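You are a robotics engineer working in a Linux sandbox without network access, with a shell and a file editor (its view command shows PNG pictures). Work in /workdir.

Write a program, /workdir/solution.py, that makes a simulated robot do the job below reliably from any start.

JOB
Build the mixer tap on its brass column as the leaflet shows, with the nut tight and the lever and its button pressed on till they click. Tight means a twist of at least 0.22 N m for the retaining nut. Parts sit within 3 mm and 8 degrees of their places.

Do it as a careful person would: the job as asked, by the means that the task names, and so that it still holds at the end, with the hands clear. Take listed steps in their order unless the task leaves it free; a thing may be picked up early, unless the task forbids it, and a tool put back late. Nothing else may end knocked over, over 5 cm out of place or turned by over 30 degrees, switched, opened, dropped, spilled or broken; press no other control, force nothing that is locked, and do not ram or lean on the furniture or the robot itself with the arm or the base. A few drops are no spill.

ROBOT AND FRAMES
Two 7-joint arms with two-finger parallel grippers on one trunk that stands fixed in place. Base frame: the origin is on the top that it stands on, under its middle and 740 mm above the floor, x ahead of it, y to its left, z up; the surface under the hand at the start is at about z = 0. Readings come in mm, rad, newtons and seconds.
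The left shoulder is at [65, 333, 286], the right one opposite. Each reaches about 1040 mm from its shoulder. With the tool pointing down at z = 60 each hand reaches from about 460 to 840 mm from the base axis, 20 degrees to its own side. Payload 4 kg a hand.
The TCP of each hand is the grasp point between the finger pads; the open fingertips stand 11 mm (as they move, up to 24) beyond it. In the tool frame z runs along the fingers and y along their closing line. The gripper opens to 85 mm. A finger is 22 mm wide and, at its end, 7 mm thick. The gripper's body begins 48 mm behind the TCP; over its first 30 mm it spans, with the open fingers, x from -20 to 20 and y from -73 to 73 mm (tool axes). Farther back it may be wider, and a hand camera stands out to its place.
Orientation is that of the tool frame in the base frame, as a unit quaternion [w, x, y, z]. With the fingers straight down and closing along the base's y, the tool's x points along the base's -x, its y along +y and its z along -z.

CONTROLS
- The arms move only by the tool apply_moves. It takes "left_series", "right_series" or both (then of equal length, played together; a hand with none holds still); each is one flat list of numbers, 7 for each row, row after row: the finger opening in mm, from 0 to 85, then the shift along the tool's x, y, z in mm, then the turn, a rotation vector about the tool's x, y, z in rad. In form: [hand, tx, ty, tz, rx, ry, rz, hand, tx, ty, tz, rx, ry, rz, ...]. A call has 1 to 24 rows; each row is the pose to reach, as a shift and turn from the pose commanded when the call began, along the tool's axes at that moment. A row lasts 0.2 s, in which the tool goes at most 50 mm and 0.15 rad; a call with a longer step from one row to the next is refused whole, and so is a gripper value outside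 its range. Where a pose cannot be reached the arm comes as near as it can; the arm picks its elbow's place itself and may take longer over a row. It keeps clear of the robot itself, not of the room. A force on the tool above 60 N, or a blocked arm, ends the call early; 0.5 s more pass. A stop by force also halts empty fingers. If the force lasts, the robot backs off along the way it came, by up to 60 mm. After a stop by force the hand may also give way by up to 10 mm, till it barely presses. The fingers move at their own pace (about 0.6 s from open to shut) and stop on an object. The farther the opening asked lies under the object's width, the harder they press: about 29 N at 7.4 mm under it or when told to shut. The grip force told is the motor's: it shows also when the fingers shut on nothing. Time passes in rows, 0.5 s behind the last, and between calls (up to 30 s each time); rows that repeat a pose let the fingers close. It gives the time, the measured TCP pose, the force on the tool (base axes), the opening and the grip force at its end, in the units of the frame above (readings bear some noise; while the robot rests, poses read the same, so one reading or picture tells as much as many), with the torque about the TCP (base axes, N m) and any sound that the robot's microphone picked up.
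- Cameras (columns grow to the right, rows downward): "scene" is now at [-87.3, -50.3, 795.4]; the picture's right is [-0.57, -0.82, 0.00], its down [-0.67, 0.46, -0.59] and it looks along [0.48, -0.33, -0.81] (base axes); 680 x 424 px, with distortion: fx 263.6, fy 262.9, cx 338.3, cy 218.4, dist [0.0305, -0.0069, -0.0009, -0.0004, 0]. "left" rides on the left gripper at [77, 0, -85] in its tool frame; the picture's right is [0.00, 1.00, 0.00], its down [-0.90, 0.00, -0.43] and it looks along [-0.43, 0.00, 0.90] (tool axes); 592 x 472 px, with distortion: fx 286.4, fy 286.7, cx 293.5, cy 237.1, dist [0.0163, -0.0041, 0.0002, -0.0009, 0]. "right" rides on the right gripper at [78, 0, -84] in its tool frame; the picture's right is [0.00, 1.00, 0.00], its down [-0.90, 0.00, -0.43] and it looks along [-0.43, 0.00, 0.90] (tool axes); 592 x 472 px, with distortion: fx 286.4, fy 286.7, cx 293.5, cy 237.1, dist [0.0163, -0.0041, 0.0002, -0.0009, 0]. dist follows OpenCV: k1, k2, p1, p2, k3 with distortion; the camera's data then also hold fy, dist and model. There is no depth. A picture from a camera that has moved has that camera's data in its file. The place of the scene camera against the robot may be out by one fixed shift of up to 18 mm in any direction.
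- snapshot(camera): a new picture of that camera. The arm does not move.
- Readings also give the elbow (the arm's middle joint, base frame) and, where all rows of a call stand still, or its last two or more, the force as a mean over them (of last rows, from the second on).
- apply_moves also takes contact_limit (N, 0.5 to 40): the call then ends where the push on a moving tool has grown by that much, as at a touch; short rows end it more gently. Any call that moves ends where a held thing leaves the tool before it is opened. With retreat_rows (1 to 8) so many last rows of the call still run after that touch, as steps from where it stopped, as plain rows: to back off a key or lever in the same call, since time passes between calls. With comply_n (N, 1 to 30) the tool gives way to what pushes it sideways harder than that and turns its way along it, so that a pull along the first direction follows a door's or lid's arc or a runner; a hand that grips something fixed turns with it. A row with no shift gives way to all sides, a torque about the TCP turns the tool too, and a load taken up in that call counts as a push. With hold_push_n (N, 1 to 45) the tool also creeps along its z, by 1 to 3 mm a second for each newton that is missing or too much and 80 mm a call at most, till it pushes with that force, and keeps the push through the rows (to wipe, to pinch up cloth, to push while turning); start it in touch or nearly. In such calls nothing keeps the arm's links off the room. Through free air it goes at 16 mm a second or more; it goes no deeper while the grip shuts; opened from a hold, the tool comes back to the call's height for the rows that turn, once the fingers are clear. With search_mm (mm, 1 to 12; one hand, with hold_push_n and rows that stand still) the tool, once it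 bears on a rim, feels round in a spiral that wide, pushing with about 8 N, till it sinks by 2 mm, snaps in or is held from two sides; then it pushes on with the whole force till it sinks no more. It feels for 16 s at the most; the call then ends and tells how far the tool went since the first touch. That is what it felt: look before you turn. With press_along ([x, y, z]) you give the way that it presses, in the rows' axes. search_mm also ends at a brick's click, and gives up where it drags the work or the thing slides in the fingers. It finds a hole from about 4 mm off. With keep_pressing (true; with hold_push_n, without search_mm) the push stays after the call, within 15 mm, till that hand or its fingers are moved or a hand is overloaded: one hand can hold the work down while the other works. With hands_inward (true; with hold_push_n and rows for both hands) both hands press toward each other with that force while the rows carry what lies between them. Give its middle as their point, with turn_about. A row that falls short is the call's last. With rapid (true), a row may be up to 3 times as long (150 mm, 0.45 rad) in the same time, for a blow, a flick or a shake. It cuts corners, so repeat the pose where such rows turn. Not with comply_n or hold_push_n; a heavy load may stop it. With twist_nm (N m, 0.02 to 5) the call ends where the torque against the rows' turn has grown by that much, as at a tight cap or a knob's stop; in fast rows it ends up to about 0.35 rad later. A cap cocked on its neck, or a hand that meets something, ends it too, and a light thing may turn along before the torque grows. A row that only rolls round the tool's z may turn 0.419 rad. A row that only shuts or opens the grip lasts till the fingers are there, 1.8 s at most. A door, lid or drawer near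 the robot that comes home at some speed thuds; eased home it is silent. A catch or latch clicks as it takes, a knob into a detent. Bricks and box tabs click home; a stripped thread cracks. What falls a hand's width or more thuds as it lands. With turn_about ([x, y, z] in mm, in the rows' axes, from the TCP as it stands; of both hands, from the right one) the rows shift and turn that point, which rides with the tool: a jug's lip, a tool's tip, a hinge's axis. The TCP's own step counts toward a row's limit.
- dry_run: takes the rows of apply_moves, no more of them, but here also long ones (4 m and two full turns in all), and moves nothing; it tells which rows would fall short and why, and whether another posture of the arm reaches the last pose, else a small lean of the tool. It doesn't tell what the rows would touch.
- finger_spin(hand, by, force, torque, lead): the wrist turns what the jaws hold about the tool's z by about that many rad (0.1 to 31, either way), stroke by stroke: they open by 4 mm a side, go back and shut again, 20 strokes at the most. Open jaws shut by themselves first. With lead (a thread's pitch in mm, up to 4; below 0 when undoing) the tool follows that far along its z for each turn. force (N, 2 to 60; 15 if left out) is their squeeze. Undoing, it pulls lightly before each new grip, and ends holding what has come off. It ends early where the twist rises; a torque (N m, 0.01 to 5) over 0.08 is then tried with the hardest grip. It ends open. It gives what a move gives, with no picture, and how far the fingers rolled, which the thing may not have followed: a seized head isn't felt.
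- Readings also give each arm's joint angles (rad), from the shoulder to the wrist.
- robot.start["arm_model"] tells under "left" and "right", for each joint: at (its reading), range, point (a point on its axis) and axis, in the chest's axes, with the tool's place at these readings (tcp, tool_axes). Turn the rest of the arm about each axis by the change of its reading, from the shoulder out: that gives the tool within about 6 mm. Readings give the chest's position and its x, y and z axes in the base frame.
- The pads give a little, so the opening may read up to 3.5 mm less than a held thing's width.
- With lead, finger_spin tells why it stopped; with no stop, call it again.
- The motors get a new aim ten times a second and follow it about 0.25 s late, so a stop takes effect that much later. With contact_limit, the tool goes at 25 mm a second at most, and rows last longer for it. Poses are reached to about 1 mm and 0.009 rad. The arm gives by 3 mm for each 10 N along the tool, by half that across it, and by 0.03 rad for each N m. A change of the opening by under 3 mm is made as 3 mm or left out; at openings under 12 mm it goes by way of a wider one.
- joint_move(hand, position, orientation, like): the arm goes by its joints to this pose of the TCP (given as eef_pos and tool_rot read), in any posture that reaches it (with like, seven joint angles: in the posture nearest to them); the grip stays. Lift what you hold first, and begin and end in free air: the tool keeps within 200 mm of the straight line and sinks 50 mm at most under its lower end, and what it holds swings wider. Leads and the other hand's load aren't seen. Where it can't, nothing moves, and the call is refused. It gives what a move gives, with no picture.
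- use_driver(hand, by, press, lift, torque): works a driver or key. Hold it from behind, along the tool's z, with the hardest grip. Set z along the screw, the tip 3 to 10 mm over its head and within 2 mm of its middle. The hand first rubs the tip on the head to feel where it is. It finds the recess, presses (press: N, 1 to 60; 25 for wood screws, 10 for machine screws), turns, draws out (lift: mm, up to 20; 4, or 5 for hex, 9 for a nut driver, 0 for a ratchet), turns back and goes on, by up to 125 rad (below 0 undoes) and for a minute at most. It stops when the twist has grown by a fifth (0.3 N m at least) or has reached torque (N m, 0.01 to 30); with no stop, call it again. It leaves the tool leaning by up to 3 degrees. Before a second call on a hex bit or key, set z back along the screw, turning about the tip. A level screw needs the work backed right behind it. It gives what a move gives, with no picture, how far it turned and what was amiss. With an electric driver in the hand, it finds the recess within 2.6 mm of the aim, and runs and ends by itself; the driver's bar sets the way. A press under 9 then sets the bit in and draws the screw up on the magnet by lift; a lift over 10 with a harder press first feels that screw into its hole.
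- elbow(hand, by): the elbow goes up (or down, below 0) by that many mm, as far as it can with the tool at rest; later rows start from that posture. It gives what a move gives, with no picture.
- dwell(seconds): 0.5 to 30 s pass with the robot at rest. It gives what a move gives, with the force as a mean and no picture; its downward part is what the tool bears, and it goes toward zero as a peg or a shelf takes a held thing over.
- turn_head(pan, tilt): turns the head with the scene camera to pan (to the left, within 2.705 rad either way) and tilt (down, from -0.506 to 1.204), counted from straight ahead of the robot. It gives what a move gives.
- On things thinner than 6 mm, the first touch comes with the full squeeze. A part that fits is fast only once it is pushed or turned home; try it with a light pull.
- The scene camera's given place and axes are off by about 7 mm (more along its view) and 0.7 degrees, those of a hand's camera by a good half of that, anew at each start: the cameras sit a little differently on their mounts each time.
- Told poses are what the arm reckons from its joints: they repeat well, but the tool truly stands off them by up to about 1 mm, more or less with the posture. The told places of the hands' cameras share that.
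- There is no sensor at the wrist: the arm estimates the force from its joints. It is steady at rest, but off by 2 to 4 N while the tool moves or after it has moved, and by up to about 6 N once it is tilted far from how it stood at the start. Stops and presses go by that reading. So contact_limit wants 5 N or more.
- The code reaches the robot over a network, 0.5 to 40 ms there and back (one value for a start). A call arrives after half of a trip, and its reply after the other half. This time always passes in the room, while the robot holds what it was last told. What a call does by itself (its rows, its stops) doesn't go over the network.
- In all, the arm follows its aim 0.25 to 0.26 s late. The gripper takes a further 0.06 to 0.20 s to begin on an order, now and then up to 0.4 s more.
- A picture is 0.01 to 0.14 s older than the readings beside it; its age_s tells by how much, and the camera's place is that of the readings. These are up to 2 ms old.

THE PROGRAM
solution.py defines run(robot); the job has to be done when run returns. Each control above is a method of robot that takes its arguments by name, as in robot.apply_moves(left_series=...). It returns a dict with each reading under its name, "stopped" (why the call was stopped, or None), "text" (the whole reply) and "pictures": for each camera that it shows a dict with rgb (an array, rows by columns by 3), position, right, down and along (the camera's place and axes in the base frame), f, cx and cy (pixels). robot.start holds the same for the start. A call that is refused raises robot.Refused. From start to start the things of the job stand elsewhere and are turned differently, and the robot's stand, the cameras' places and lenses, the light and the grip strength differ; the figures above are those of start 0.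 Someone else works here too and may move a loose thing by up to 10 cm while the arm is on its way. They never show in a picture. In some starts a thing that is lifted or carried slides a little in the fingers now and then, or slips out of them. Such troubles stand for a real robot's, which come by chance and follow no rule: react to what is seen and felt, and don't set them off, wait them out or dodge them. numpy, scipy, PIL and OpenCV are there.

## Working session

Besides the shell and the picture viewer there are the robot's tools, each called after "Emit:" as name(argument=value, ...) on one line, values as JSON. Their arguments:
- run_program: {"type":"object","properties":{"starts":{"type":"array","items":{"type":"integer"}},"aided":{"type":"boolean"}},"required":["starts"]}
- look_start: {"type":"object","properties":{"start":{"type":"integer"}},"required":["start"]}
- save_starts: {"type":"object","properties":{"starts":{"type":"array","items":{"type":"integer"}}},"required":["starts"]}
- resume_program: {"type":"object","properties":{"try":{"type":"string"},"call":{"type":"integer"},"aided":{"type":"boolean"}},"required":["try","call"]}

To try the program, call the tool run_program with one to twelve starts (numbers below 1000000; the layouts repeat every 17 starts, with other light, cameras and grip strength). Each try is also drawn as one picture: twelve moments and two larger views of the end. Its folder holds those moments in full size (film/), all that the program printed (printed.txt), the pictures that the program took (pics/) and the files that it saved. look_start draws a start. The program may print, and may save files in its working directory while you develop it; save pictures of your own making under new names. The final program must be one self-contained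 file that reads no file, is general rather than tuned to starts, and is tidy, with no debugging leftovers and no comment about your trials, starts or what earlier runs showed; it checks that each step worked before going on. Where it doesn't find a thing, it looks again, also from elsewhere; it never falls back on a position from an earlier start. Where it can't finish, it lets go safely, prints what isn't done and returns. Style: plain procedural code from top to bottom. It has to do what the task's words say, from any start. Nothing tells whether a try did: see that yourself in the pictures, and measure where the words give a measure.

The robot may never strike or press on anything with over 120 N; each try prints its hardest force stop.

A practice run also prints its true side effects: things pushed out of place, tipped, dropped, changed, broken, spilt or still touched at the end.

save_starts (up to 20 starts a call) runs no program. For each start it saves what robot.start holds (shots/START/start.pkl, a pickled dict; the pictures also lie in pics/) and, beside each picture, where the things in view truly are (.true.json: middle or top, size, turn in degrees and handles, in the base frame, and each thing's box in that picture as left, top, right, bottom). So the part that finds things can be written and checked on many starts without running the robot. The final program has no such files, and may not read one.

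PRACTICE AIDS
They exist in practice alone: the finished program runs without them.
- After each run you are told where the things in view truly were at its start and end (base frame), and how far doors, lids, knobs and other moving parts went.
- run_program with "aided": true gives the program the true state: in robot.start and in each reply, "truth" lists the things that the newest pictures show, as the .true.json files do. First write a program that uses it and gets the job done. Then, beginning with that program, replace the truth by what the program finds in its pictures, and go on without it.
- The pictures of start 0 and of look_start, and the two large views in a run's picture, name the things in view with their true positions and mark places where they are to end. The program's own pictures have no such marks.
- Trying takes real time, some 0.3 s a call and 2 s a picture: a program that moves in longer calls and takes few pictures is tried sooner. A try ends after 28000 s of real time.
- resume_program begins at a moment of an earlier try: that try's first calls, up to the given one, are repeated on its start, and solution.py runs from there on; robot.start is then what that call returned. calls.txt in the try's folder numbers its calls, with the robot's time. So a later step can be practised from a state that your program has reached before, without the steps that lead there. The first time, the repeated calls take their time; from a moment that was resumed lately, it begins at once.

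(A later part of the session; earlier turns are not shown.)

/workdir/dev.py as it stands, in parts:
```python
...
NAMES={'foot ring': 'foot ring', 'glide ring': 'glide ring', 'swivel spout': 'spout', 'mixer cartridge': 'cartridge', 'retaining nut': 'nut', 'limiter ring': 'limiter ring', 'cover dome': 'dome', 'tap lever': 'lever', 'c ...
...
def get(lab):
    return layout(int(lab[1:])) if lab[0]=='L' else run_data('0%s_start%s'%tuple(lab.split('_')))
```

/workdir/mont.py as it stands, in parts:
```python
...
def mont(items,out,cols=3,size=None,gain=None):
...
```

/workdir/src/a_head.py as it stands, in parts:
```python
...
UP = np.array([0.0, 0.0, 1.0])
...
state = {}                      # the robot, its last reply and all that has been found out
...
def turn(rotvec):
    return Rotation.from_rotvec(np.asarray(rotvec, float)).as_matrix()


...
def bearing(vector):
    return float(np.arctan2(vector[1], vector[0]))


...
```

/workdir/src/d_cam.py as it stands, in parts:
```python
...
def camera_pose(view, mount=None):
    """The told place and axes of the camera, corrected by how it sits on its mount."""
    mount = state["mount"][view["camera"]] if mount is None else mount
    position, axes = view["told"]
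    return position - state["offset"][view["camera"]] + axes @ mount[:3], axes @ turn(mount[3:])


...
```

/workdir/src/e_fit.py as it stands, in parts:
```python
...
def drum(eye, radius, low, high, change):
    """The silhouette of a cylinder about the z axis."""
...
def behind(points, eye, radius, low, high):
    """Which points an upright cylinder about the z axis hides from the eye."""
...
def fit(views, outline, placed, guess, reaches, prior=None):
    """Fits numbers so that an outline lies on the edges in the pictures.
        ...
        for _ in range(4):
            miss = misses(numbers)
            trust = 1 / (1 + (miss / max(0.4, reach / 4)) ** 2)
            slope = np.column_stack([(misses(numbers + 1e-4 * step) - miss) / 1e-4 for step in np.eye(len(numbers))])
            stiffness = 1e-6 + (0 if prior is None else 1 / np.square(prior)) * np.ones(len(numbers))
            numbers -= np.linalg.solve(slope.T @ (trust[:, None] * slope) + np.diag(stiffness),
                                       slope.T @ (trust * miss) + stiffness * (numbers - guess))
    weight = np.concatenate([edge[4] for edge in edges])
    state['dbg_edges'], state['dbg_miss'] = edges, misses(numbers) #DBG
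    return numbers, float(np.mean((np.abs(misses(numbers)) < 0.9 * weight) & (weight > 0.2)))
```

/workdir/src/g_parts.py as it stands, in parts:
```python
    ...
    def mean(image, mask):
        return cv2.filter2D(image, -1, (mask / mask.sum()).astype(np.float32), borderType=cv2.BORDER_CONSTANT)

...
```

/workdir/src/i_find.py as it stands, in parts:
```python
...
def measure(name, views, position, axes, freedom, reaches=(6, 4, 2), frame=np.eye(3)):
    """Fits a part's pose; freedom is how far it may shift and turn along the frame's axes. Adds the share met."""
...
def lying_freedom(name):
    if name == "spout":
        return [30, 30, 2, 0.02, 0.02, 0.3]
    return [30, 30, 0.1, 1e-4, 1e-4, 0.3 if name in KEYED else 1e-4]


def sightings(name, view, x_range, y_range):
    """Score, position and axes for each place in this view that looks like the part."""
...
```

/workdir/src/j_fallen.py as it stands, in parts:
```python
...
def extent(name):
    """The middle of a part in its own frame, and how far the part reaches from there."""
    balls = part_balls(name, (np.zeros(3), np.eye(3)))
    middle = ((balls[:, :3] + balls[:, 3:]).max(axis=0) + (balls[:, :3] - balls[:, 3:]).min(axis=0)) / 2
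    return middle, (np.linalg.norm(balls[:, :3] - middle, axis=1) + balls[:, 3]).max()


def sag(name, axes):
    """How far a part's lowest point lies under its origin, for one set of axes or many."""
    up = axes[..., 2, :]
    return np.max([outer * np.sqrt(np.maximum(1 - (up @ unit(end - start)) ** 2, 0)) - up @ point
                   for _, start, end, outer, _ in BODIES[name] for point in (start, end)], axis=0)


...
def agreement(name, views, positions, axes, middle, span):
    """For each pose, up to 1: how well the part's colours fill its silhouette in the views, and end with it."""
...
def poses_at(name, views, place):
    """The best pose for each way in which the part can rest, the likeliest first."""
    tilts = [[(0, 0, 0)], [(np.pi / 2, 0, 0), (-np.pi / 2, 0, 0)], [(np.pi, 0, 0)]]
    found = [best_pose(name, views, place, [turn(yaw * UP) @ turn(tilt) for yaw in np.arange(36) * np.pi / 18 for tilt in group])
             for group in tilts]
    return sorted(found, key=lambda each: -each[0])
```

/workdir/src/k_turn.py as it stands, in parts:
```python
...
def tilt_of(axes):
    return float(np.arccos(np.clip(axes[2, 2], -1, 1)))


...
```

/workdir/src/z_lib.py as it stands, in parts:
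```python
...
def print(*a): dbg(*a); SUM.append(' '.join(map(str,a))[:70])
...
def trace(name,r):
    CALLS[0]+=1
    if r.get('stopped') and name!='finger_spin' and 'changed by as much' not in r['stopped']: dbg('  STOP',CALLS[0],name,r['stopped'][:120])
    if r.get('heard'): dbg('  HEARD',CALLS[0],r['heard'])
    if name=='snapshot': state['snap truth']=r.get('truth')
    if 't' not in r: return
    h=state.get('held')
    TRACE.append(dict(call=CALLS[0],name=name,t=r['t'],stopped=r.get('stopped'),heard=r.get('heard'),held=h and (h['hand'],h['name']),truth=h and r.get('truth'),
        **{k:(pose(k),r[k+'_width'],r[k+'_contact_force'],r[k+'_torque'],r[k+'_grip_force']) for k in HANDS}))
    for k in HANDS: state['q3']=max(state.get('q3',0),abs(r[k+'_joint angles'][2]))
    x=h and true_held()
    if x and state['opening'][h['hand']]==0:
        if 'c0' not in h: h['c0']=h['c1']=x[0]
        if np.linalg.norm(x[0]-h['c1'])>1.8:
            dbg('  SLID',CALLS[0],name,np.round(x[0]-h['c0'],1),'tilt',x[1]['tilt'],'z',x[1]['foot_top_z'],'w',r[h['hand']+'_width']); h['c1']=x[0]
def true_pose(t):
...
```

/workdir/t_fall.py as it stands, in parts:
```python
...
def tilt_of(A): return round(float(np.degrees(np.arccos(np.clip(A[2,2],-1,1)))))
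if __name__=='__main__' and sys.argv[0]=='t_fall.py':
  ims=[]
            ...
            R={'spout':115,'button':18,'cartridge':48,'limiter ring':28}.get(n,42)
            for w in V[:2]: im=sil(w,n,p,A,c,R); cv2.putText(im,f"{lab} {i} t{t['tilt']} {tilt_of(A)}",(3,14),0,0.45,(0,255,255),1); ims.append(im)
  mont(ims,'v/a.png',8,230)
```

```bash
cd /workdir && cat src/z_lib.py | tail -30; for r in runs/038*; do echo == $r; grep -v "^  STOP" $r/log.txt | cut -c1-150 | head -70; done
```

```text
    if n=='mixer cartridge': c=c-2*A[:,0]
    return c,A
def truth_lying(name,ly,label='lying'):
    ts=[t for t in state['reply'].get('truth') or [] if t['name']==RENAME.get(name,name)]
    if not ts: return
    t=min(ts,key=lambda t:np.linalg.norm(true_pose(t)[0]-ly[0])); p,A=true_pose(t)
    dbg('  T',label,np.round(ly[0]-p,1),'tilt',round(float(np.degrees(np.arccos(min(1,ly[1][2,2]))))),t['tilt'],('yaw %.0f'%np.degrees(wrap(bearing(ly[1][:,0])-bearing(A[:,0]))) if name in KEYED else ''))
def truth_hold(): h=state['held']; truth_lying(h['name'],compose(pose(h['hand']),h['pose']),'hold')
STRESS=0; YAWS=[]; RNG=np.random.default_rng(int(time.time()*1000)%100000)
def stress(name,aim):
    if name=='cartridge' and YAWS: a=YAWS.pop(0); dbg(' stress yaw',a); return aim[0],turn(np.radians(a)*UP)@aim[1]
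    if not STRESS: return aim
    d=heading(RNG.uniform(0,6.28))*STRESS*(0.5 if name=='spout' else 1); dbg(' stress',np.round(d@aim[1],1))
    return aim[0]+d,aim[1]
def save():
    log=[{k:(cv2.imencode('.png',x)[1] if k=='rgb' else x) for k,x in v.items() if k in('camera','rgb','told','lens','dist','tool','width','tag','truth','call','held','bench')} for v in LOG]
    pickle.dump(dict(log=log,trace=TRACE,**{k:state.get(k) for k in('mount','offset','column','front','model','chest','plate','leaflet')}),open('data.pkl','wb'))

def restore(robot,folder,built,top,held=None):
    np.set_printoptions(precision=2,suppress=True)
    d=pickle.load(open('/workdir/runs/'+folder+'/data.pkl','rb'))
    state.update(robot=robot,reply=robot.start,opening=dict.fromkeys(HANDS,85.0),bench={},parked=dict.fromkeys(HANDS,True),built=built,top=top,held=None,clicks=0,doubts=[],views=[],q3=0,
        **{k:d[k] for k in('mount','offset','column','front','model','chest','plate','leaflet')})
    state['bad grips']=[]; state['poor eyes']=[]
    if held:
        v=[v for v in d['log'] if v.get('held') and v['call']<=held][-1] if held>0 else [v for v in d['log'] if v.get('held') and v['call']>=-held][0]
        state['held']={k:v['held'][k] for k in('hand','name','pose')}; h=state['held']['hand']; state['opening'][h]=0; state['parked'][h]=False
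    return d
def st(h):
    r=state['reply']; return f"F{np.round(r[h+'_contact_force'],0)} T{np.round(r[h+'_torque'],2)} w{r[h+'_width']} {r.get('heard') or ''} {(r['stopped'] or '')[:200]}"
== runs/038_start207
plate 3.0 [ 397.5 -485.    20. ]
cal right 7 [ 385.6 -484.7    0. ] 0.99 [-2.7  1.7  2.6]
untwist right [-0.9  0.1 -1.   1.7  0.1  1.4 -0.1]
== dome 71
 inspect dome [ 213. -473.   -0.] ['0.98 [ 213. -473.]']
POSE dome 21 true 0 [(0.43, 0), (0.37, 168), (0.36, 124)] [-0.8  0.6 -0.5]
 turn cost 13.9 700
 turn right from 0.0 to 1.57 leans 0.59 0.98 [ 360. -884.   29.]
 turn hover 0.24 [ 0.5 -0.6  0. ]
 shut 58.7
  T hold [ 0.1 -0.  -0. ] tilt 0 0 
POSE dome 26 true 90 [(0.74, 93), (0.68, 99), (0.67, 74)] [ 1.2 -1.5 -0.1]
 turn cost inf 12
TROUBLE dome no hand can take the dome where it has fallen
untwist right [ 1.3  0.2  1.6  1.8 -0.2  1.4  0.3]
== lever 159
 inspect lever [ 403. -701.    0.] ['0.69 [ 403. -701.]']
POSE lever 41 true 0 [(0.77, 2), (0.74, 148), (0.68, 105)] [ 2.4 -1.4  1.1]
 turn cost inf 0
TROUBLE lever no hand can take the lever where it has fallen
== glide ring 210
 inspect glide ring [ 226. -769.    0.] ['1.00 [ 226. -769.]']
POSE glide ring 56 true 0 [(0.82, 1), (0.82, 179), (0.26, 76)] [0.5 0.4 1.1]
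 turn cost 16.6 378
 turn right from 0.0 to 1.57 leans 0.2 1.37 [ 250. -569.   28.]
 turn hover 0.76 [-0.   0.   1.1]
 shut 56.3
  T hold [0.5 0.  1.1] tilt 0 0 
right hand would fall short: row 19, 20, 21, 22, 23, 24 (row 19: joint 4 at its end (1 is at the shoulder); short by 19.0 mm and 0.052 rad; another po
joint move right [ 250. -548.  102.]
TROUBLE glide ring the right arm cannot reach [ 250. -548.  250.]
untwist right [-0.9  0.1 -1.   1.7  0.1  1.4 -0.1]
== cartridge 284
 inspect cartridge [ 322. -629.    0.] ['0.53 [ 322. -629.]']
POSE cartridge 72 true 0 [(0.83, 1), (0.41, 89), (0.25, 177)] [2.  1.1 0.3]
 turn cost 13.6 1073
 turn right from 0.0 to 1.57 leans 0.59 0.98 [ 237. -797.   18.]
 turn hover 0.73 [-0.5  0.2  0.3]
 shut 34.8
  T hold [ 0.7 -0.6  0.3] tilt 0 0 yaw 123
POSE cartridge 77 true 90 [(0.8, 90), (0.61, 19), (0.57, 113)] [ 1.1  0.6 -1.4]
 turn cost 13.4 210
 turn right from 1.57 to 0.0 leans 0.79 0.79 [ 300. -715.    0.]
 turn hover 0.72 [-0.1  0.2  0. ]
 shut 34.8
  T hold [-13.5 -33.8  21.8] tilt 91 90 yaw -1
POSE cartridge 82 true 0 [(0.83, 1), (0.42, 90), (0.25, 175)] [-0.4 -1.6  0.3]
untwist right [-1.   0.2 -1.3  1.7  0.2  1.4 -0.3]
== limiter ring 403
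 inspect limiter ring [ 262. -178.    0.] ['0.94 [ 262. -179.]']
POSE limiter ring 97 true 0 [(0.83, 180), (0.82, 0), (0.37, 104)] [ 0.2  0.4 -0.4]
 turn cost 16.2 162
 turn right from 3.14 to 1.57 leans 0.2 1.37 [ 297. -268.   17.]
 turn hover 0.87 [-0.1  0.1  0.1]
 shut 33.2
  T hold [0.  0.6 9.1] tilt 180 0 
right hand would fall short: row 17, 18, 19, 20, 21, 22, 23, 24 (row 17: joint 4 at its end (1 is at the shoulder); short by 21.0 mm and 0.07 rad; ano
joint move right [ 288. -281.   92.]
TROUBLE limiter ring the right arm cannot reach [ 288. -281.  250.]
joint move right [ 326. -127.   54.]
CRASH ^
  File "solution.py", line 1810, in recover
    set_down(min(goals, key=lambda goal: way_cost(hand, [raised(compose(goal, grip), z) for z in (2, 40, 100)], balls, True)))
    ~~~~~~~~^^^^^^^^^^^^^^^^^^^^^^^^^^^^^^^^^^^^^^^^^^^^^^^^^^^^^^^^^^^^^^^^^^^^^^^^^^^^^^^^^^^^^^^^^^^^^^^^^^^^^^^^^^^^^^^^^^
  File "solution.py", line 1494, in set_down
    travel(hand, *holding_at(goal, 70))
    ~~~~~~^^^^^^^^^^^^^^^^^^^^^^^^^^^^^
  File "solution.py", line 756, in travel
    reposture(hand, *(over[1] if posture(hand, *over[1]) is not None else (end[0] + UP * max(250 - end[0][2], 0), axes)))
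    ~~~~~~~~~^^^^^^^^^^^^^^^^^^^^^^^^^^^^^^^^^^^^^^^^^^^^^^^^^^^^^^^^^^^^^^^^^^^^^^^^^^^^^^^^^^^^^^^^^^^^^^^^^^^^^^^^^^^^
== runs/038_start209
plate 3.0 [ 380.  -437.5   20. ]
cal right 7 [ 385.8 -435.2    0. ] 0.95 [1.4 2.5 4.5]
== nut 67
 inspect nut [ 327. -795.    0.] ['0.81 [ 327. -795.]']
POSE nut 21 true 0 [(0.82, 2), (0.67, 175), (0.55, 64)] [ 0.2 -0.2  0.7]
 turn cost 11.7 1082
 turn right from 0.0 to 1.57 leans 0.69 0.88 [ 249. -230.   26.]
 turn hover 0.8 [ 0.2 -0.3  0.8]
 shut 50.4
  T hold [ 0.5 -0.6  0.9] tilt 0 0 
POSE nut 26 true 90 [(0.87, 90), (0.64, 45), (0.64, 132)] [0.4 0.3 0.6]
 turn cost inf 9
TROUBLE nut no hand can take the nut where it has fallen
== dome 148
 inspect dome [ 289. -628.   -0.] ['0.32 [ 280. -631.]']
POSE dome 41 true 0 [(0.31, 0), (0.3, 179), (0.16, 77)] [   9.7 -187.5   -0.4]
 turn cost 14.1 1142
 turn right from 0.0 to 1.57 leans 0.49 1.08 [ 237. -832.   29.]
 turn hover 0.13 [0.1 0.  0. ]
TROUBLE dome the dome is no longer where it was
== lever 201
 inspect lever [ 298. -550.    0.] ['0.80 [ 298. -550.]']
POSE lever 57 true 0 [(0.74, 3), (0.73, 159), (0.67, 117)] [-1.   0.5  1.3]
 turn cost 30.8 20
 turn right from 0.04 to 2.22 leans 1.18 1.08 [271. -98.  36.]
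 turn hover 0.78 [-0.6 -0.2  0.3]
 shut 41.6
  T hold [-0.9 -0.7 16.2] tilt 2 11 yaw -6
POSE lever 62 true 177 [(0.76, 170), (0.47, 82), (0.46, 26)] [0.2 1.5 4.1]
 turn cost 25.7 260
 turn right from 2.97 to 0.92 leans 0.88 1.18 [ 260. -775.   17.]
 turn hover 0.6 [-0.5  0.5 -2.8]
 shut 41.6
  T hold [ 30.3 -68.1  35.4] tilt 171 176 yaw 176
POSE lever 67 true 0 [(0.7, 15), (0.42, 99), (0.41, 158)] [ 1.1 -0.   3.9]
== glide ring 318
 inspect glide ring [ 278. -630.    0.] ['0.84 [ 278. -632.]']
POSE glide ring 82 true 0 [(0.81, 1), (0.81, 178), (0.51, 15)] [-0.  -0.2  1.7]
 turn cost 17.1 348
 turn right from 0.0 to 1.57 leans 0.29 1.28 [ 404. -814.   28.]
 turn hover 0.73 [ 0.2 -0.2  1.4]
 shut 56.8
  T hold [ 0.1 -0.   1.4] tilt 0 0 
POSE glide ring 87 true 90 [(0.85, 90), (0.24, 24), (0.24, 159)] [0.8 0.  0.4]
 turn cost 11.1 248
 turn right from 1.57 to 2.75 leans 0.59 0.59 [ 250. -117.   18.]
 turn hover 0.89 [0.2 0.  1.1]
 shut 56.4
  T hold [-4.  -1.7 40.3] tilt 90 90 
POSE glide ring 92 true 0 [(0.84, 1), (0.84, 179), (0.28, 84)] [1.1 0.1 1.1]
== cartridge 431
 inspect cartridge [ 370. -652.    0.] ['0.54 [ 370. -652.]']
POSE cartridge 107 true 0 [(0.88, 0), (0.42, 88), (0.24, 179)] [-1.4  1.4  0.1]
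 turn cost 12.4 1132
 turn right from 0.0 to 1.57 leans 0.69 0.88 [ 215. -559.   18.]
TROUBLE cartridge the right arm was stopped on its way: stopped in row 20 (right hand): the arm was blocked (hand on something outside); the commanded
== limiter ring 484
 inspect limiter ring [ 142. -202.    0.] ['0.97 [ 142. -202.]']
joint move right [  69. -172.  139.]
POSE limiter ring 122 true 0 [(0.82, 180), (0.82, 1), (0.34, 92)] [ 0.3  0.9 -0.4]
 turn cost 17.9 44
 turn right from 3.14 to 1.57 leans 0.59 0.98 [ 352. -811.   17.]
joint move right [ 193. -183.   85.]
 turn hover 0.88 [ 0.3 -0.1  0. ]
 shut 32.8
  T hold [0.8 0.4 8.9] tilt 180 0 
POSE limiter ring 127 true 90 [(0.84, 90), (0.4, 83), (0.35, 141)] [ 0.1 -0.3 -0.3]
 turn cost 10.9 186
 turn right from 1.57 to 2.65 leans 0.49 0.59 [ 249. -563.   16.]
 turn hover 0.89 [ 0.1 -0.3  0. ]
== runs/038_start212
plate 3.0 [ 385. -435.   20.]
cal right 7 [ 386.  -435.8    0. ] 0.98 [ 1.   0.4 -6.9]
untwist right [-1.1  0.6 -1.7  1.7  0.6  1.5 -0.7]
== nut 70
 inspect nut [ 263. -593.    0.] ['0.87 [ 262. -593.]']
POSE nut 21 true 0 [(0.83, 1), (0.76, 180), (0.57, 59)] [ 0.6 -1.3  0.4]
 turn cost 12.6 1029
 turn right from 0.0 to 1.57 leans 0.59 0.98 [ 296. -151.   26.]
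 turn hover 0.03 [ 0.4 -0.2  0. ]
TROUBLE nut the nut is no longer where it was
== dome 129
 inspect dome [ 379. -619.   -0.] ['0.98 [ 379. -619.]', '0.35 [ 297. -726.]']
POSE dome 38 true 0 [(0.45, 0), (0.36, 175), (0.36, 106)] [ 0.6 -0.4 -0.3]
 turn cost 14.5 1123
 turn right from 0.0 to 1.57 leans 0.59 0.98 [ 421. -818.   29.]
 turn hover 0.76 [ 0.8 -0.5  0.1]
 shut 59.6
  T hold [ 1.3 -0.6  0.1] tilt 0 0 
POSE dome 43 true 90 [(0.73, 89), (0.69, 82), (0.68, 101)] [ 2.2 -1.  -0.1]
 turn cost 19.5 24
 turn right from 1.57 to 3.14 leans 0.29 1.28 [ 400. -816.   43.]
 turn hover 0.77 [-0.1 -0.1  0.5]
 shut 58.8
  T hold [24.5 -2.8 37.5] tilt 90 90 
POSE dome 48 true 180 [(0.42, 179), (0.4, 27), (0.37, 60)] [ 1.3 -1.5  1.7]
 turn cost 24.5 2338
 turn right from 3.14 to 1.57 leans 0.69 0.88 [ 302. -187.   29.]
 turn hover 0.61 [-0.2 -0.1  2.8]
 shut 58.8
  T hold [ 0.9 -1.6 45.8] tilt 180 180 
POSE dome 53 true 90 [(0.74, 90), (0.64, 111), (0.63, 71)] [ 1.8 -0.7 -0.1]
 turn cost 11.6 284
 turn right from 1.57 to 0.49 leans 0.29 0.79 [ 298. -156.   14.]
 turn hover 0.84 [0.2 0.2 0.4]
 shut 59.2
  T hold [  3.9 -21.9  41.5] tilt 90 90 
  SLID 256 apply_moves [-1.6 -1.1  0.3] tilt 28 z [66.0, 143.0] w 59.2
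POSE dome 58 true 0 [(0.44, 1), (0.39, 131), (0.39, 131)] [ 0.   0.1 -0. ]
== lever 312
 inspect lever [ 224. -392.   -0.] ['0.71 [ 225. -392.]']
POSE lever 74 true 0 [(0.72, 2), (0.7, 159), (0.64, 101)] [ 0.3 -3.9  1.2]
 turn cost 30.9 60
 turn right from 0.04 to 2.22 leans 0.88 1.37 [ 302. -177.   34.]
 turn hover 0.06 [-0.1  0.5  0.1]
TROUBLE lever the lever is no longer where it was
== glide ring 370
 inspect glide ring [ 278. -748.    0.] ['1.00 [ 278. -748.]']
POSE glide ring 91 true 0 [(0.8, 177), (0.79, 2), (0.27, 78)] [ 1.  -0.8  1.3]
 turn cost 16.6 372
 turn right from 3.14 to 1.57 leans 0.29 1.28 [ 396. -814.   28.]
 turn hover 0.68 [-0.  -0.1  1.1]
 shut 56.0
  T hold [-0.  -0.9  9.1] tilt 180 0 
POSE glide ring 96 true 90 [(0.83, 89), (0.23, 131), (0.23, 47)] [ 0.6 -1.   0.9]
 turn cost 11.7 200
 turn right from 1.57 to 0.39 leans 0.59 0.59 [ 349. -617.   11.]
 turn hover 0.89 [ 0.  -0.3  0. ]
 shut 55.6
  T hold [ 4.3 -2.8 39.2] tilt 90 90 
  SLID 429 apply_moves [1.  1.5 0.2] tilt 22 z [66.0, 103.0] w 55.6
POSE glide ring 101 true 0 [(0.79, 2), (0.79, 178), (0.26, 85)] [ 0.4 -1.6  1.5]
== cartridge 485
 inspect cartridge [ 404. -699.   -0.] ['0.64 [ 405. -699.]']
POSE cartridge 117 true 0 [(0.81, 1), (0.41, 89), (0.26, 175)] [-1.6 -0.5  0.3]
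 turn cost 13.2 1146
 turn right from 0.0 to 1.57 leans 0.69 0.88 [ 222. -787.   18.]
 turn hover 0.84 [ 0.4 -0.   0.5]
 shut 34.8
  T hold [ 1.5 -0.3  0.5] tilt 0 0 yaw 176
  SLID 513 apply_moves [-0.1 -1.6  0.9] tilt 72 z [130.0, 201.0] w 34.8
== runs/038_start217
plate 3.0 [ 382.5 -442.5   20. ]
cal right 7 [ 385.1 -434.6    0. ] 0.95 [-2.5  0.1  3.1]
== nut 68
 inspect nut [ 180. -613.    0.] ['0.79 [ 180. -613.]']
POSE nut 21 true 0 [(0.84, 2), (0.76, 177), (0.58, 45)] [0.  0.6 1. ]
 turn cost 13.8 1044
 turn right from 0.0 to 1.57 leans 0.69 0.88 [ 298. -729.   26.]
 turn hover 0.93 [-0.2 -0.1  0.5]
 shut 50.7
  T hold [-0.2  0.2  0.5] tilt 0 0 
TROUBLE nut the right arm was stopped on its way: stopped in row 6 (right hand): the held thing left the tool; the commanded pose is now the measured 
== dome 129
 inspect dome [ 450. -644.    0.] ['0.97 [ 449. -643.]']
POSE dome 37 true 0 [(0.47, 1), (0.41, 130), (0.39, 116)] [1.4 0.6 0.2]
 turn cost 13.0 1081
 turn right from 0.0 to 1.57 leans 0.59 0.98 [ 230. -723.   29.]
 turn hover 0.74 [-0.1 -0.2  0.4]
 shut 59.3
  T hold [-0.1 -0.1  0.4] tilt 0 0 
POSE dome 42 true 90 [(0.75, 86), (0.74, 88), (0.66, 122)] [-1.7 -1.   0.3]
 turn cost 14.1 65
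 turn right from 1.57 to 3.14 leans 0.49 1.08 [ 400. -615.   43.]
 turn hover 0.76 [0.6 0.5 1. ]
 shut 59.3
  T hold [-21.6  -8.7  32.1] tilt 90 90 
POSE dome 47 true 180 [(0.45, 179), (0.43, 27), (0.41, 119)] [0.4 0.6 1.8]
 turn cost 25.3 2636
 turn right from 3.14 to 1.57 leans 0.59 0.98 [ 264. -699.   29.]
 turn hover 0.6 [0.2 0.5 3.8]
 shut 58.8
  T hold [ 0.2  1.  46.8] tilt 180 180 
  SLID 223 apply_moves [-2.   0.7  0.5] tilt 122 z [107.0, 200.0] w 58.5
  SLID 224 apply_moves [ 0.3  0.2 -0.6] tilt 87 z [53.0, 138.0] w 58.5
POSE dome 52 true 90 [(0.77, 89), (0.69, 107), (0.66, 70)] [0.5 2.3 0.4]
 turn cost 12.0 262
 turn right from 1.57 to 0.49 leans 0.29 0.79 [ 305. -656.   14.]
 turn hover 0.76 [ 0.1 -0.1  0.5]
 shut 58.5
  T hold [15.5 17.5 41.5] tilt 90 90 
  SLID 258 apply_moves [-64.    7.9 -10.3] tilt 0 z [0.0, 43.0] w 17.9
TROUBLE dome the dome slipped out
untwist right [ 1.3  0.2  1.6  1.8 -0.2  1.4  0.3]
== lever 296
 inspect lever [ 480. -380.    0.] ['0.84 [ 482. -379.]']
POSE lever 68 true 0 [(0.67, 1), (0.66, 156), (0.56, 109)] [-0.5 -1.8  1.5]
 turn cost 52.8 2
 turn right from 0.02 to 2.24 leans 0.88 1.37 [ 291. -853.   78.]
 turn hover 0.83 [ 0.1  0.6 -0.1]
 shut 42.1
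  T hold [-0.6  0.5  0.3] tilt 1 0 yaw -0
untwist right [ 1.3  0.3  1.7  1.8 -0.3  1.4  0.5]
POSE lever 73 true 0 [(0.34, 87), (0.0, 0), (0.0, 180)] [17.8 72.8 10.2]
== glide ring 381
 inspect glide ring [280.  31.   0.] ['0.76 [280.  30.]']
POSE glide ring 88 true 0 [(0.74, 1), (0.74, 179), (0.25, 102)] [0.7 0.2 0.7]
 turn cost 16.3 360
 turn right from 0.0 to 1.57 leans 0.29 1.28 [ 404. -713.   28.]
 turn hover 0.9 [-0.   0.1  0.3]
 shut 0.0
TROUBLE glide ring the fingers did not close on the glide ring as they should
== cartridge 441
 inspect cartridge [ 309. -302.    0.] ['0.59 [ 310. -302.]']
POSE cartridge 104 true 0 [(0.84, 1), (0.4, 88), (0.24, 179)] [1.3 1.1 0.5]
 turn cost 13.6 730
 turn right from 0.0 to 1.57 leans 0.79 0.79 [ 215. -714.   18.]
 turn hover 0.8 [ 0.2 -0.1  1.3]
 shut 37.2
  T hold [-1.3 -0.5  1.3] tilt 0 0 yaw 30
POSE cartridge 109 true 90 [(0.87, 89), (0.61, 20), (0.53, 113)] [1.1 2.5 0.8]
 turn cost 13.5 288
```

```bash
cd /workdir && cat > t_up.py <<'E'
exec(open('t_fall.py').read())
import re
def groups():
    for f in sorted(glob.glob('runs/038*/data.pkl')):
        lab='38_'+f.split('start')[1].split('/')[0]; d=get(lab); L=d['log']
        for m in re.finditer(r'POSE (.*) (\d+) true (\d+)',open(f.replace('data.pkl','log.txt')).read()):
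            n,i,tt=m.group(1),int(m.group(2)),int(m.group(3)); V=L[i:i+4]
            ts=[t for v in V for t in v['truth'] or [] if NAMES.get(t['name'])==n]
            eye=camera_pose(V[0])[0]; t=min(ts,key=lambda t:np.linalg.norm((t['centre']-eye)[:2]))
            if np.linalg.norm((t['centre']-eye)[:2])<130: yield lab,i,n,t,V
if sys.argv[0]=='t_up.py':
  for lab,i,n,t,V in groups():
    c=np.array(t['centre'],float)
    out=[]
    for v in V[:1]:
        S=sightings(n,v,*[(m-120,m+120) for m in c[:2]])
        S=[s for s in S if np.linalg.norm((s[1]+s[2]@extent(n)[0]-c)[:2])<30]
        if S:
            s,p,A=S[0]; p,A,met=measure(n,V,p,A,lying_freedom(n))
            a=agreement(n,V,p[None],A[None],p+A@extent(n)[0],extent(n)[1]+8)[0]
            out.append(f'sight {s:.2f} met4 {met:.2f} each {[round(measure(n,[w],p,A,np.full(6,1e-4),(2,))[2],2) for w in V]} agree {a:.2f}')
    print(lab,i,n,t['tilt'],out,flush=True)
E
export OMP_NUM_THREADS=1; time python3 t_up.py
```

```text
38_207 21 dome 0 ['sight 0.98 met4 0.82 each [0.98, 0.84, 0.51, 0.9] agree 0.43']
38_207 26 dome 90 []
38_207 41 lever 0 ['sight 0.82 met4 0.74 each [0.85, 0.72, 0.59, 0.82] agree 0.77']
38_207 56 glide ring 0 ['sight 0.96 met4 0.90 each [0.99, 0.99, 0.7, 0.97] agree 0.81']
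38_207 72 cartridge 0 ['sight 0.54 met4 0.73 each [0.84, 0.7, 0.62, 0.75] agree 0.82']
38_207 77 cartridge 90 ['sight 0.07 met4 0.11 each [0.09, 0.12, 0.07, 0.18] agree 0.53']
38_207 82 cartridge 0 ['sight 0.59 met4 0.80 each [0.99, 0.71, 0.59, 0.88] agree 0.83']
38_207 97 limiter ring 0 ['sight 0.99 met4 0.99 each [1.0, 1.0, 1.0, 0.97] agree 0.86']
38_209 21 nut 0 ['sight 0.90 met4 0.91 each [0.85, 0.92, 0.91, 1.0] agree 0.79']
38_209 26 nut 90 ['sight 0.14 met4 0.15 each [0.16, 0.07, 0.16, 0.21] agree 0.34']
38_209 57 lever 0 ['sight 0.78 met4 0.71 each [0.83, 0.58, 0.83, 0.64] agree 0.73']
38_209 62 lever 177 ['sight 0.50 met4 0.44 each [0.55, 0.46, 0.36, 0.38] agree 0.63']
38_209 67 lever 0 ['sight 0.69 met4 0.81 each [0.73, 0.86, 0.72, 0.92] agree 0.74']
38_209 82 glide ring 0 ['sight 0.87 met4 0.95 each [0.91, 0.98, 0.98, 0.95] agree 0.78']
38_209 87 glide ring 90 []
38_209 92 glide ring 0 ['sight 0.98 met4 0.83 each [0.73, 0.75, 0.91, 0.93] agree 0.82']
38_209 107 cartridge 0 ['sight 0.53 met4 0.81 each [0.81, 0.78, 0.75, 0.93] agree 0.87']
38_209 122 limiter ring 0 ['sight 0.92 met4 0.94 each [0.98, 0.92, 1.0, 0.85] agree 0.85']
38_209 127 limiter ring 90 []
38_209 132 limiter ring 0 ['sight 0.97 met4 0.99 each [1.0, 0.99, 0.98, 0.99] agree 0.86']
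38_209 167 button 0 ['sight 0.99 met4 0.96 each [1.0, 0.96, 0.96, 0.94] agree 0.81']
38_212 21 nut 0 ['sight 0.85 met4 0.73 each [0.85, 1.0, 0.4, 0.68] agree 0.83']
38_212 38 dome 0 ['sight 0.98 met4 0.84 each [1.0, 0.81, 0.86, 0.69] agree 0.45']
38_212 43 dome 90 []
38_212 48 dome 180 ['sight 0.12 met4 0.17 each [0.22, 0.09, 0.4, 0.05] agree 0.11']
38_212 53 dome 90 []
38_212 58 dome 0 ['sight 0.99 met4 0.64 each [0.98, 0.8, 0.46, 0.3] agree 0.44']
38_212 74 lever 0 ['sight 0.70 met4 0.62 each [0.76, 0.8, 0.6, 0.28] agree 0.72']
38_212 91 glide ring 0 ['sight 0.93 met4 0.89 each [0.99, 0.71, 0.98, 0.88] agree 0.77']
38_212 96 glide ring 90 []
38_212 101 glide ring 0 ['sight 0.98 met4 0.88 each [0.96, 1.0, 0.77, 0.86] agree 0.77']
38_212 117 cartridge 0 ['sight 0.66 met4 0.72 each [0.97, 0.66, 0.59, 0.65] agree 0.82']
38_212 122 cartridge 90 ['sight 0.08 met4 0.10 each [0.09, 0.17, 0.08, 0.07] agree 0.58']
38_212 127 cartridge 0 ['sight 0.66 met4 0.74 each [0.94, 0.68, 0.72, 0.62] agree 0.83']
38_212 143 limiter ring 0 ['sight 0.90 met4 0.86 each [0.95, 0.96, 0.96, 0.6] agree 0.85']
38_212 148 limiter ring 90 []
38_212 153 limiter ring 0 ['sight 0.95 met4 0.91 each [1.0, 0.95, 0.67, 1.0] agree 0.85']
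38_212 190 button 0 ['sight 0.99 met4 0.72 each [1.0, 0.94, 0.54, 0.42] agree 0.66']
38_212 195 button 53 ['sight 0.98 met4 0.49 each [0.92, 0.54, 0.04, 0.48] agree 0.66']
38_212 200 button 180 ['sight 0.87 met4 0.17 each [0.38, 0.17, 0.06, 0.1] agree 0.50']
38_212 205 button 90 ['sight 0.55 met4 0.45 each [0.52, 0.4, 0.42, 0.48] agree 0.67']
38_212 210 button 0 ['sight 0.62 met4 0.76 each [0.71, 0.69, 0.5, 0.98] agree 0.72']
38_217 21 nut 0 ['sight 0.81 met4 0.83 each [0.77, 0.81, 0.96, 0.77] agree 0.82']
38_217 37 dome 0 ['sight 0.99 met4 0.85 each [1.0, 0.94, 0.7, 0.76] agree 0.47']
38_217 42 dome 90 []
38_217 47 dome 180 ['sight 0.12 met4 0.15 each [0.18, 0.06, 0.12, 0.28] agree 0.16']
38_217 52 dome 90 []
38_217 68 lever 0 ['sight 0.79 met4 0.71 each [0.88, 0.79, 0.7, 0.47] agree 0.66']
38_217 73 lever 0 []
38_217 88 glide ring 0 ['sight 0.80 met4 0.81 each [0.74, 0.82, 0.89, 0.79] agree 0.73']
38_217 104 cartridge 0 ['sight 0.60 met4 0.82 each [0.84, 0.85, 0.75, 0.83] agree 0.83']
38_217 109 cartridge 90 ['sight 0.10 met4 0.12 each [0.12, 0.13, 0.1, 0.16] agree 0.56']
38_217 114 cartridge 0 ['sight 0.66 met4 0.83 each [0.96, 0.82, 0.63, 0.9] agree 0.87']
38_217 129 limiter ring 0 ['sight 1.00 met4 0.84 each [0.56, 0.99, 0.88, 0.99] agree 0.82']
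38_217 134 limiter ring 90 []
38_217 139 limiter ring 0 ['sight 0.99 met4 0.86 each [0.67, 0.91, 0.97, 0.91] agree 0.82']
38_217 154 foot ring 0 ['sight 0.85 met4 0.85 each [0.97, 0.89, 0.82, 0.72] agree 0.56']
38_217 159 foot ring 90 []
38_217 164 foot ring 0 ['sight 0.83 met4 0.88 each [0.82, 0.85, 0.91, 0.93] agree 0.59']
38_217 179 button 0 ['sight 1.00 met4 0.87 each [1.0, 0.79, 0.71, 1.0] agree 0.71']
38_217 184 button 90 ['sight 0.23 met4 0.66 each [0.25, 0.87, 0.94, 0.5] agree 0.75']
38_217 189 button 180 ['sight 0.98 met4 0.35 each [0.98, 0.12, 0.17, 0.19] agree 0.62']
38_217 194 button 90 ['sight 0.51 met4 0.56 each [0.52, 0.5, 0.65, 0.6] agree 0.78']
38_217 199 button 0 ['sight 0.93 met4 0.90 each [0.88, 0.94, 0.81, 1.0] agree 0.81']
real	0m20.280s
user	0m19.954s
sys	0m0.244s
```

```bash
cd /workdir && cat > t_up2.py <<'E'
exec(open('t_up.py').read())
ims=[]
for lab,i,n,t,V in groups():
    if n!='button': continue
    c=np.array(t['centre'],float)
    found=poses_at(n,V,c); s,p,A=found[0]
    print(lab,i,t['tilt'],t['foot_top_z'],[(round(float(s),2),tilt_of(A)) for s,p,A in found])
    for w in V:
        im=sil(w,n,p,A,c,18,170); cv2.putText(im,f"{lab} {i} t{t['tilt']} {tilt_of(A)}",(3,14),0,0.45,(0,255,255),1); ims.append(im)
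mont(ims,'v/a.png',8,170)
E
export OMP_NUM_THREADS=1; time python3 t_up2.py
```

```text
38_209 167 0 [0.0, 15.0] [(0.85, 154), (0.81, 1), (0.77, 77)]
38_212 190 0 [0.0, 15.0] [(0.77, 162), (0.67, 70), (0.66, 13)]
38_212 195 53 [-6.0, 23.0] [(0.8, 169), (0.72, 60), (0.67, 0)]
38_212 200 180 [0.0, 15.0] [(0.76, 174), (0.58, 95), (0.57, 47)]
38_212 205 90 [-4.0, 22.0] [(0.8, 167), (0.72, 78), (0.67, 1)]
38_212 210 0 [0.0, 15.0] [(0.79, 171), (0.72, 1), (0.71, 72)]
38_217 179 0 [0.0, 15.0] [(0.77, 156), (0.71, 0), (0.7, 70)]
38_217 184 90 [-4.0, 22.0] [(0.79, 94), (0.76, 173), (0.76, 1)]
38_217 189 180 [0.0, 15.0] [(0.84, 174), (0.61, 60), (0.61, 0)]
38_217 194 90 [-1.0, 19.0] [(0.82, 92), (0.8, 149), (0.79, 3)]
38_217 199 0 [0.0, 15.0] [(0.81, 2), (0.81, 165), (0.78, 62)]
real	0m44.910s
user	0m44.648s
sys	0m0.252s
```

View /workdir/v/a.png

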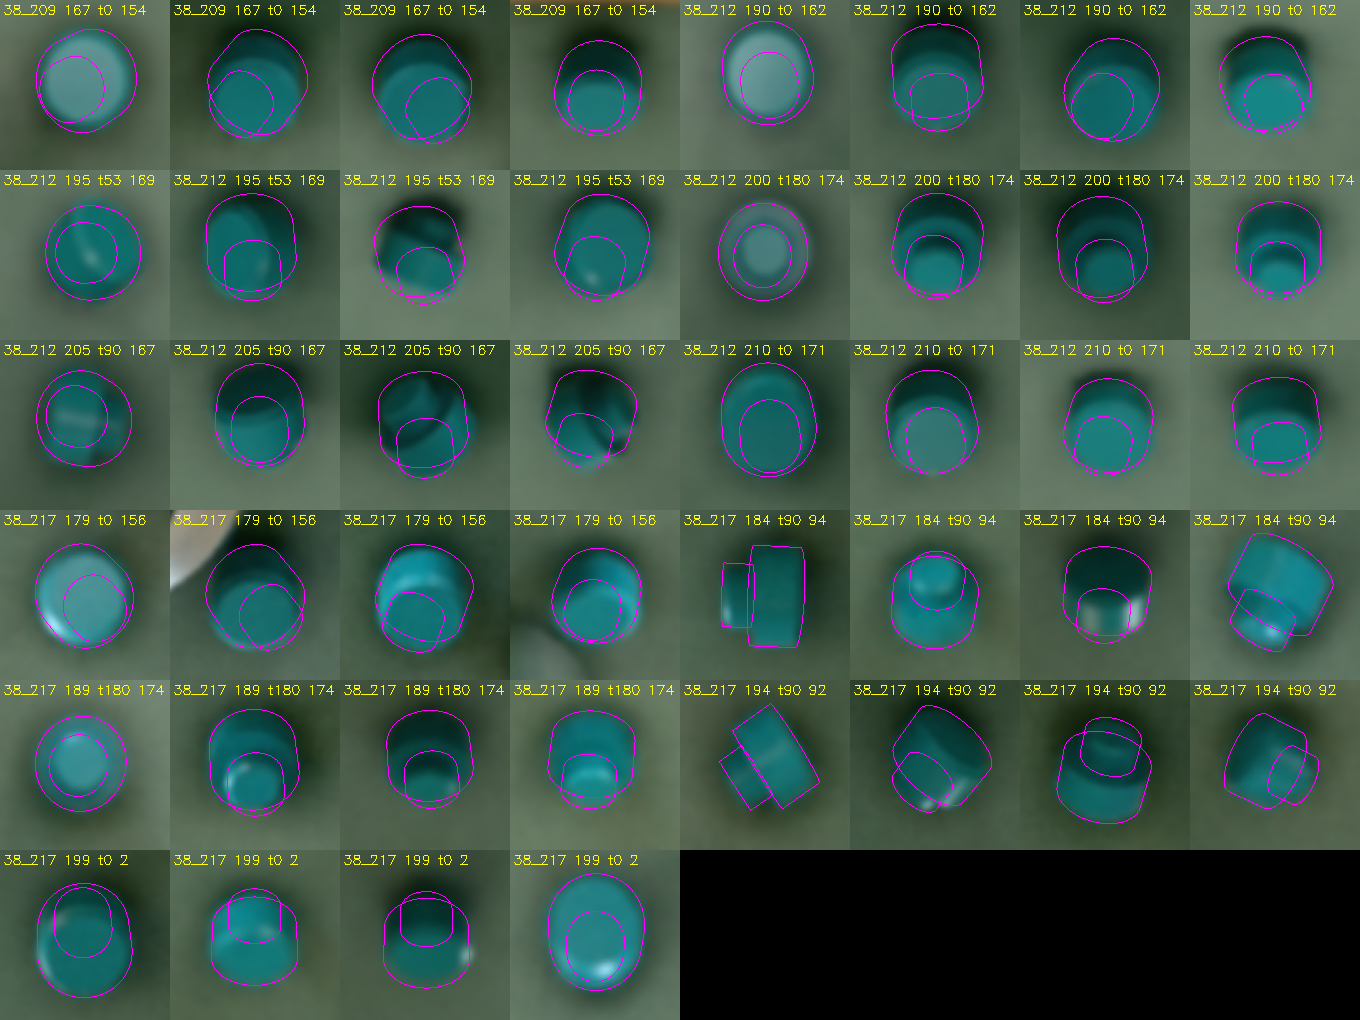

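```bash
cd /workdir && cat > t_up3.py <<'E'
exec(open('t_up.py').read())
TEALER=(-1,0.3,0.7)
def bout(eye):
    head,stub=drum(eye,9.1,5.5,13.5,TEALER),drum(eye,5.7,0,5.5,TEALER)
    def free(rows,*b): return rows[~behind(2*rows[:,:3]-eye,eye,*b)]
    return np.vstack([free(head,5.5,0,5.4),free(stub,9.3,5.3,13.7)])
def tryfit(V,c,tilt,yaw):
    A=turn(yaw*UP)@turn([0,tilt,0]); p=c-A@extent('button')[0]; p[2]=sag('button',A)
    mid=extent('button')[0]
    def placed(x,v):
        B=turn(x[2]*UP)@A
        return p+A@mid-B@mid+[x[0],x[1],0],B,None
    x,met=fit(V,bout,placed,np.zeros(3),(4,2),[30,30,0.3 if 0<tilt<3 else 1e-4])
    e=state['dbg_edges']; w=np.concatenate([k[4] for k in e]); m=state['dbg_miss']
    soft=np.mean(w*np.exp(-0.5*(m/np.maximum(w,1e-3)/0.5)**2))
    return met,soft,placed(x,None)
ims=[]
for lab,i,n,t,V in groups():
    if n!='button': continue
    c=np.array(t['centre'],float)+[1,1,0]; out=[]; t0=time.time(); best=[]
    for tilt in(0,0.93,np.pi/2,np.pi):
        R=[tryfit(V,c,tilt,y)+(y,) for y in np.arange(12 if 0<tilt<3 else 1)*np.pi/6]
        R.sort(key=lambda r:-r[1]); out.append(f'{round(np.degrees(tilt))}: {R[0][0]:.2f} {R[0][1]:.2f} y{np.degrees(bearing(R[0][2][1][:,2])):.0f}'); best.append(R[0])
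    print(lab,i,t['tilt'],t['yaw'],out,round(time.time()-t0,1),[round(np.linalg.norm(camera_pose(v)[0]-c)) for v in V])
    p,A,_=max(best,key=lambda r:r[1])[2]
    for w in V:
        im=sil(w,n,p,A,c,18,170); cv2.putText(im,f"{lab} {i} t{t['tilt']} {tilt_of(A)}",(3,14),0,0.45,(0,255,255),1); ims.append(im)
mont(ims,'v/a.png',8,170)
E
export OMP_NUM_THREADS=1; time python3 t_up3.py
```

```text
38_209 167 0 -85.0 ['0: 0.98 0.64 y0', '53: 0.54 0.40 y89', '90: 0.38 0.26 y151', '180: 0.06 0.02 y0'] 0.4 [237, 179, 181, 238]
38_212 190 0 74.0 ['0: 0.76 0.54 y0', '53: 0.52 0.36 y-63', '90: 0.38 0.26 y-116', '180: 0.02 0.01 y0'] 0.4 [247, 192, 189, 249]
38_212 195 53 155.0 ['0: 0.52 0.34 y0', '53: 0.51 0.37 y57', '90: 0.34 0.25 y91', '180: 0.01 0.01 y-0'] 0.4 [246, 191, 247, 193]
38_212 200 180 -13.0 ['0: 0.38 0.21 y0', '53: 0.38 0.20 y-119', '90: 0.27 0.17 y96', '180: 0.01 0.01 y0'] 0.5 [248, 191, 192, 249]
38_212 205 90 124.0 ['0: 0.42 0.28 y0', '53: 0.47 0.28 y-80', '90: 0.35 0.27 y-147', '180: 0.01 0.01 y0'] 0.4 [246, 190, 190, 252]
38_212 210 0 -33.0 ['0: 0.63 0.37 y0', '53: 0.49 0.38 y42', '90: 0.46 0.31 y1', '180: 0.06 0.04 y0'] 0.4 [189, 191, 249, 249]
38_217 179 0 53.0 ['0: 0.80 0.61 y0', '53: 0.55 0.38 y-62', '90: 0.40 0.28 y125', '180: 0.05 0.04 y-0'] 0.4 [238, 181, 181, 241]
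38_217 184 90 -21.0 ['0: 0.56 0.34 y0', '53: 0.44 0.29 y144', '90: 0.35 0.22 y-111', '180: 0.02 0.01 y-0'] 0.4 [181, 236, 242, 235]
38_217 189 180 24.0 ['0: 0.23 0.14 y0', '53: 0.38 0.27 y9', '90: 0.24 0.17 y33', '180: 0.03 0.02 y-0'] 0.4 [237, 181, 240, 239]
38_217 194 90 -35.0 ['0: 0.54 0.38 y0', '53: 0.45 0.34 y-66', '90: 0.43 0.29 y-125', '180: 0.08 0.03 y-0'] 0.4 [236, 180, 180, 240]
38_217 199 0 -169.0 ['0: 0.78 0.55 y0', '53: 0.51 0.38 y-113', '90: 0.38 0.31 y29', '180: 0.02 0.02 y0'] 0.4 [181, 237, 241, 238]
real	0m11.398s
user	0m11.145s
sys	0m0.241s
```

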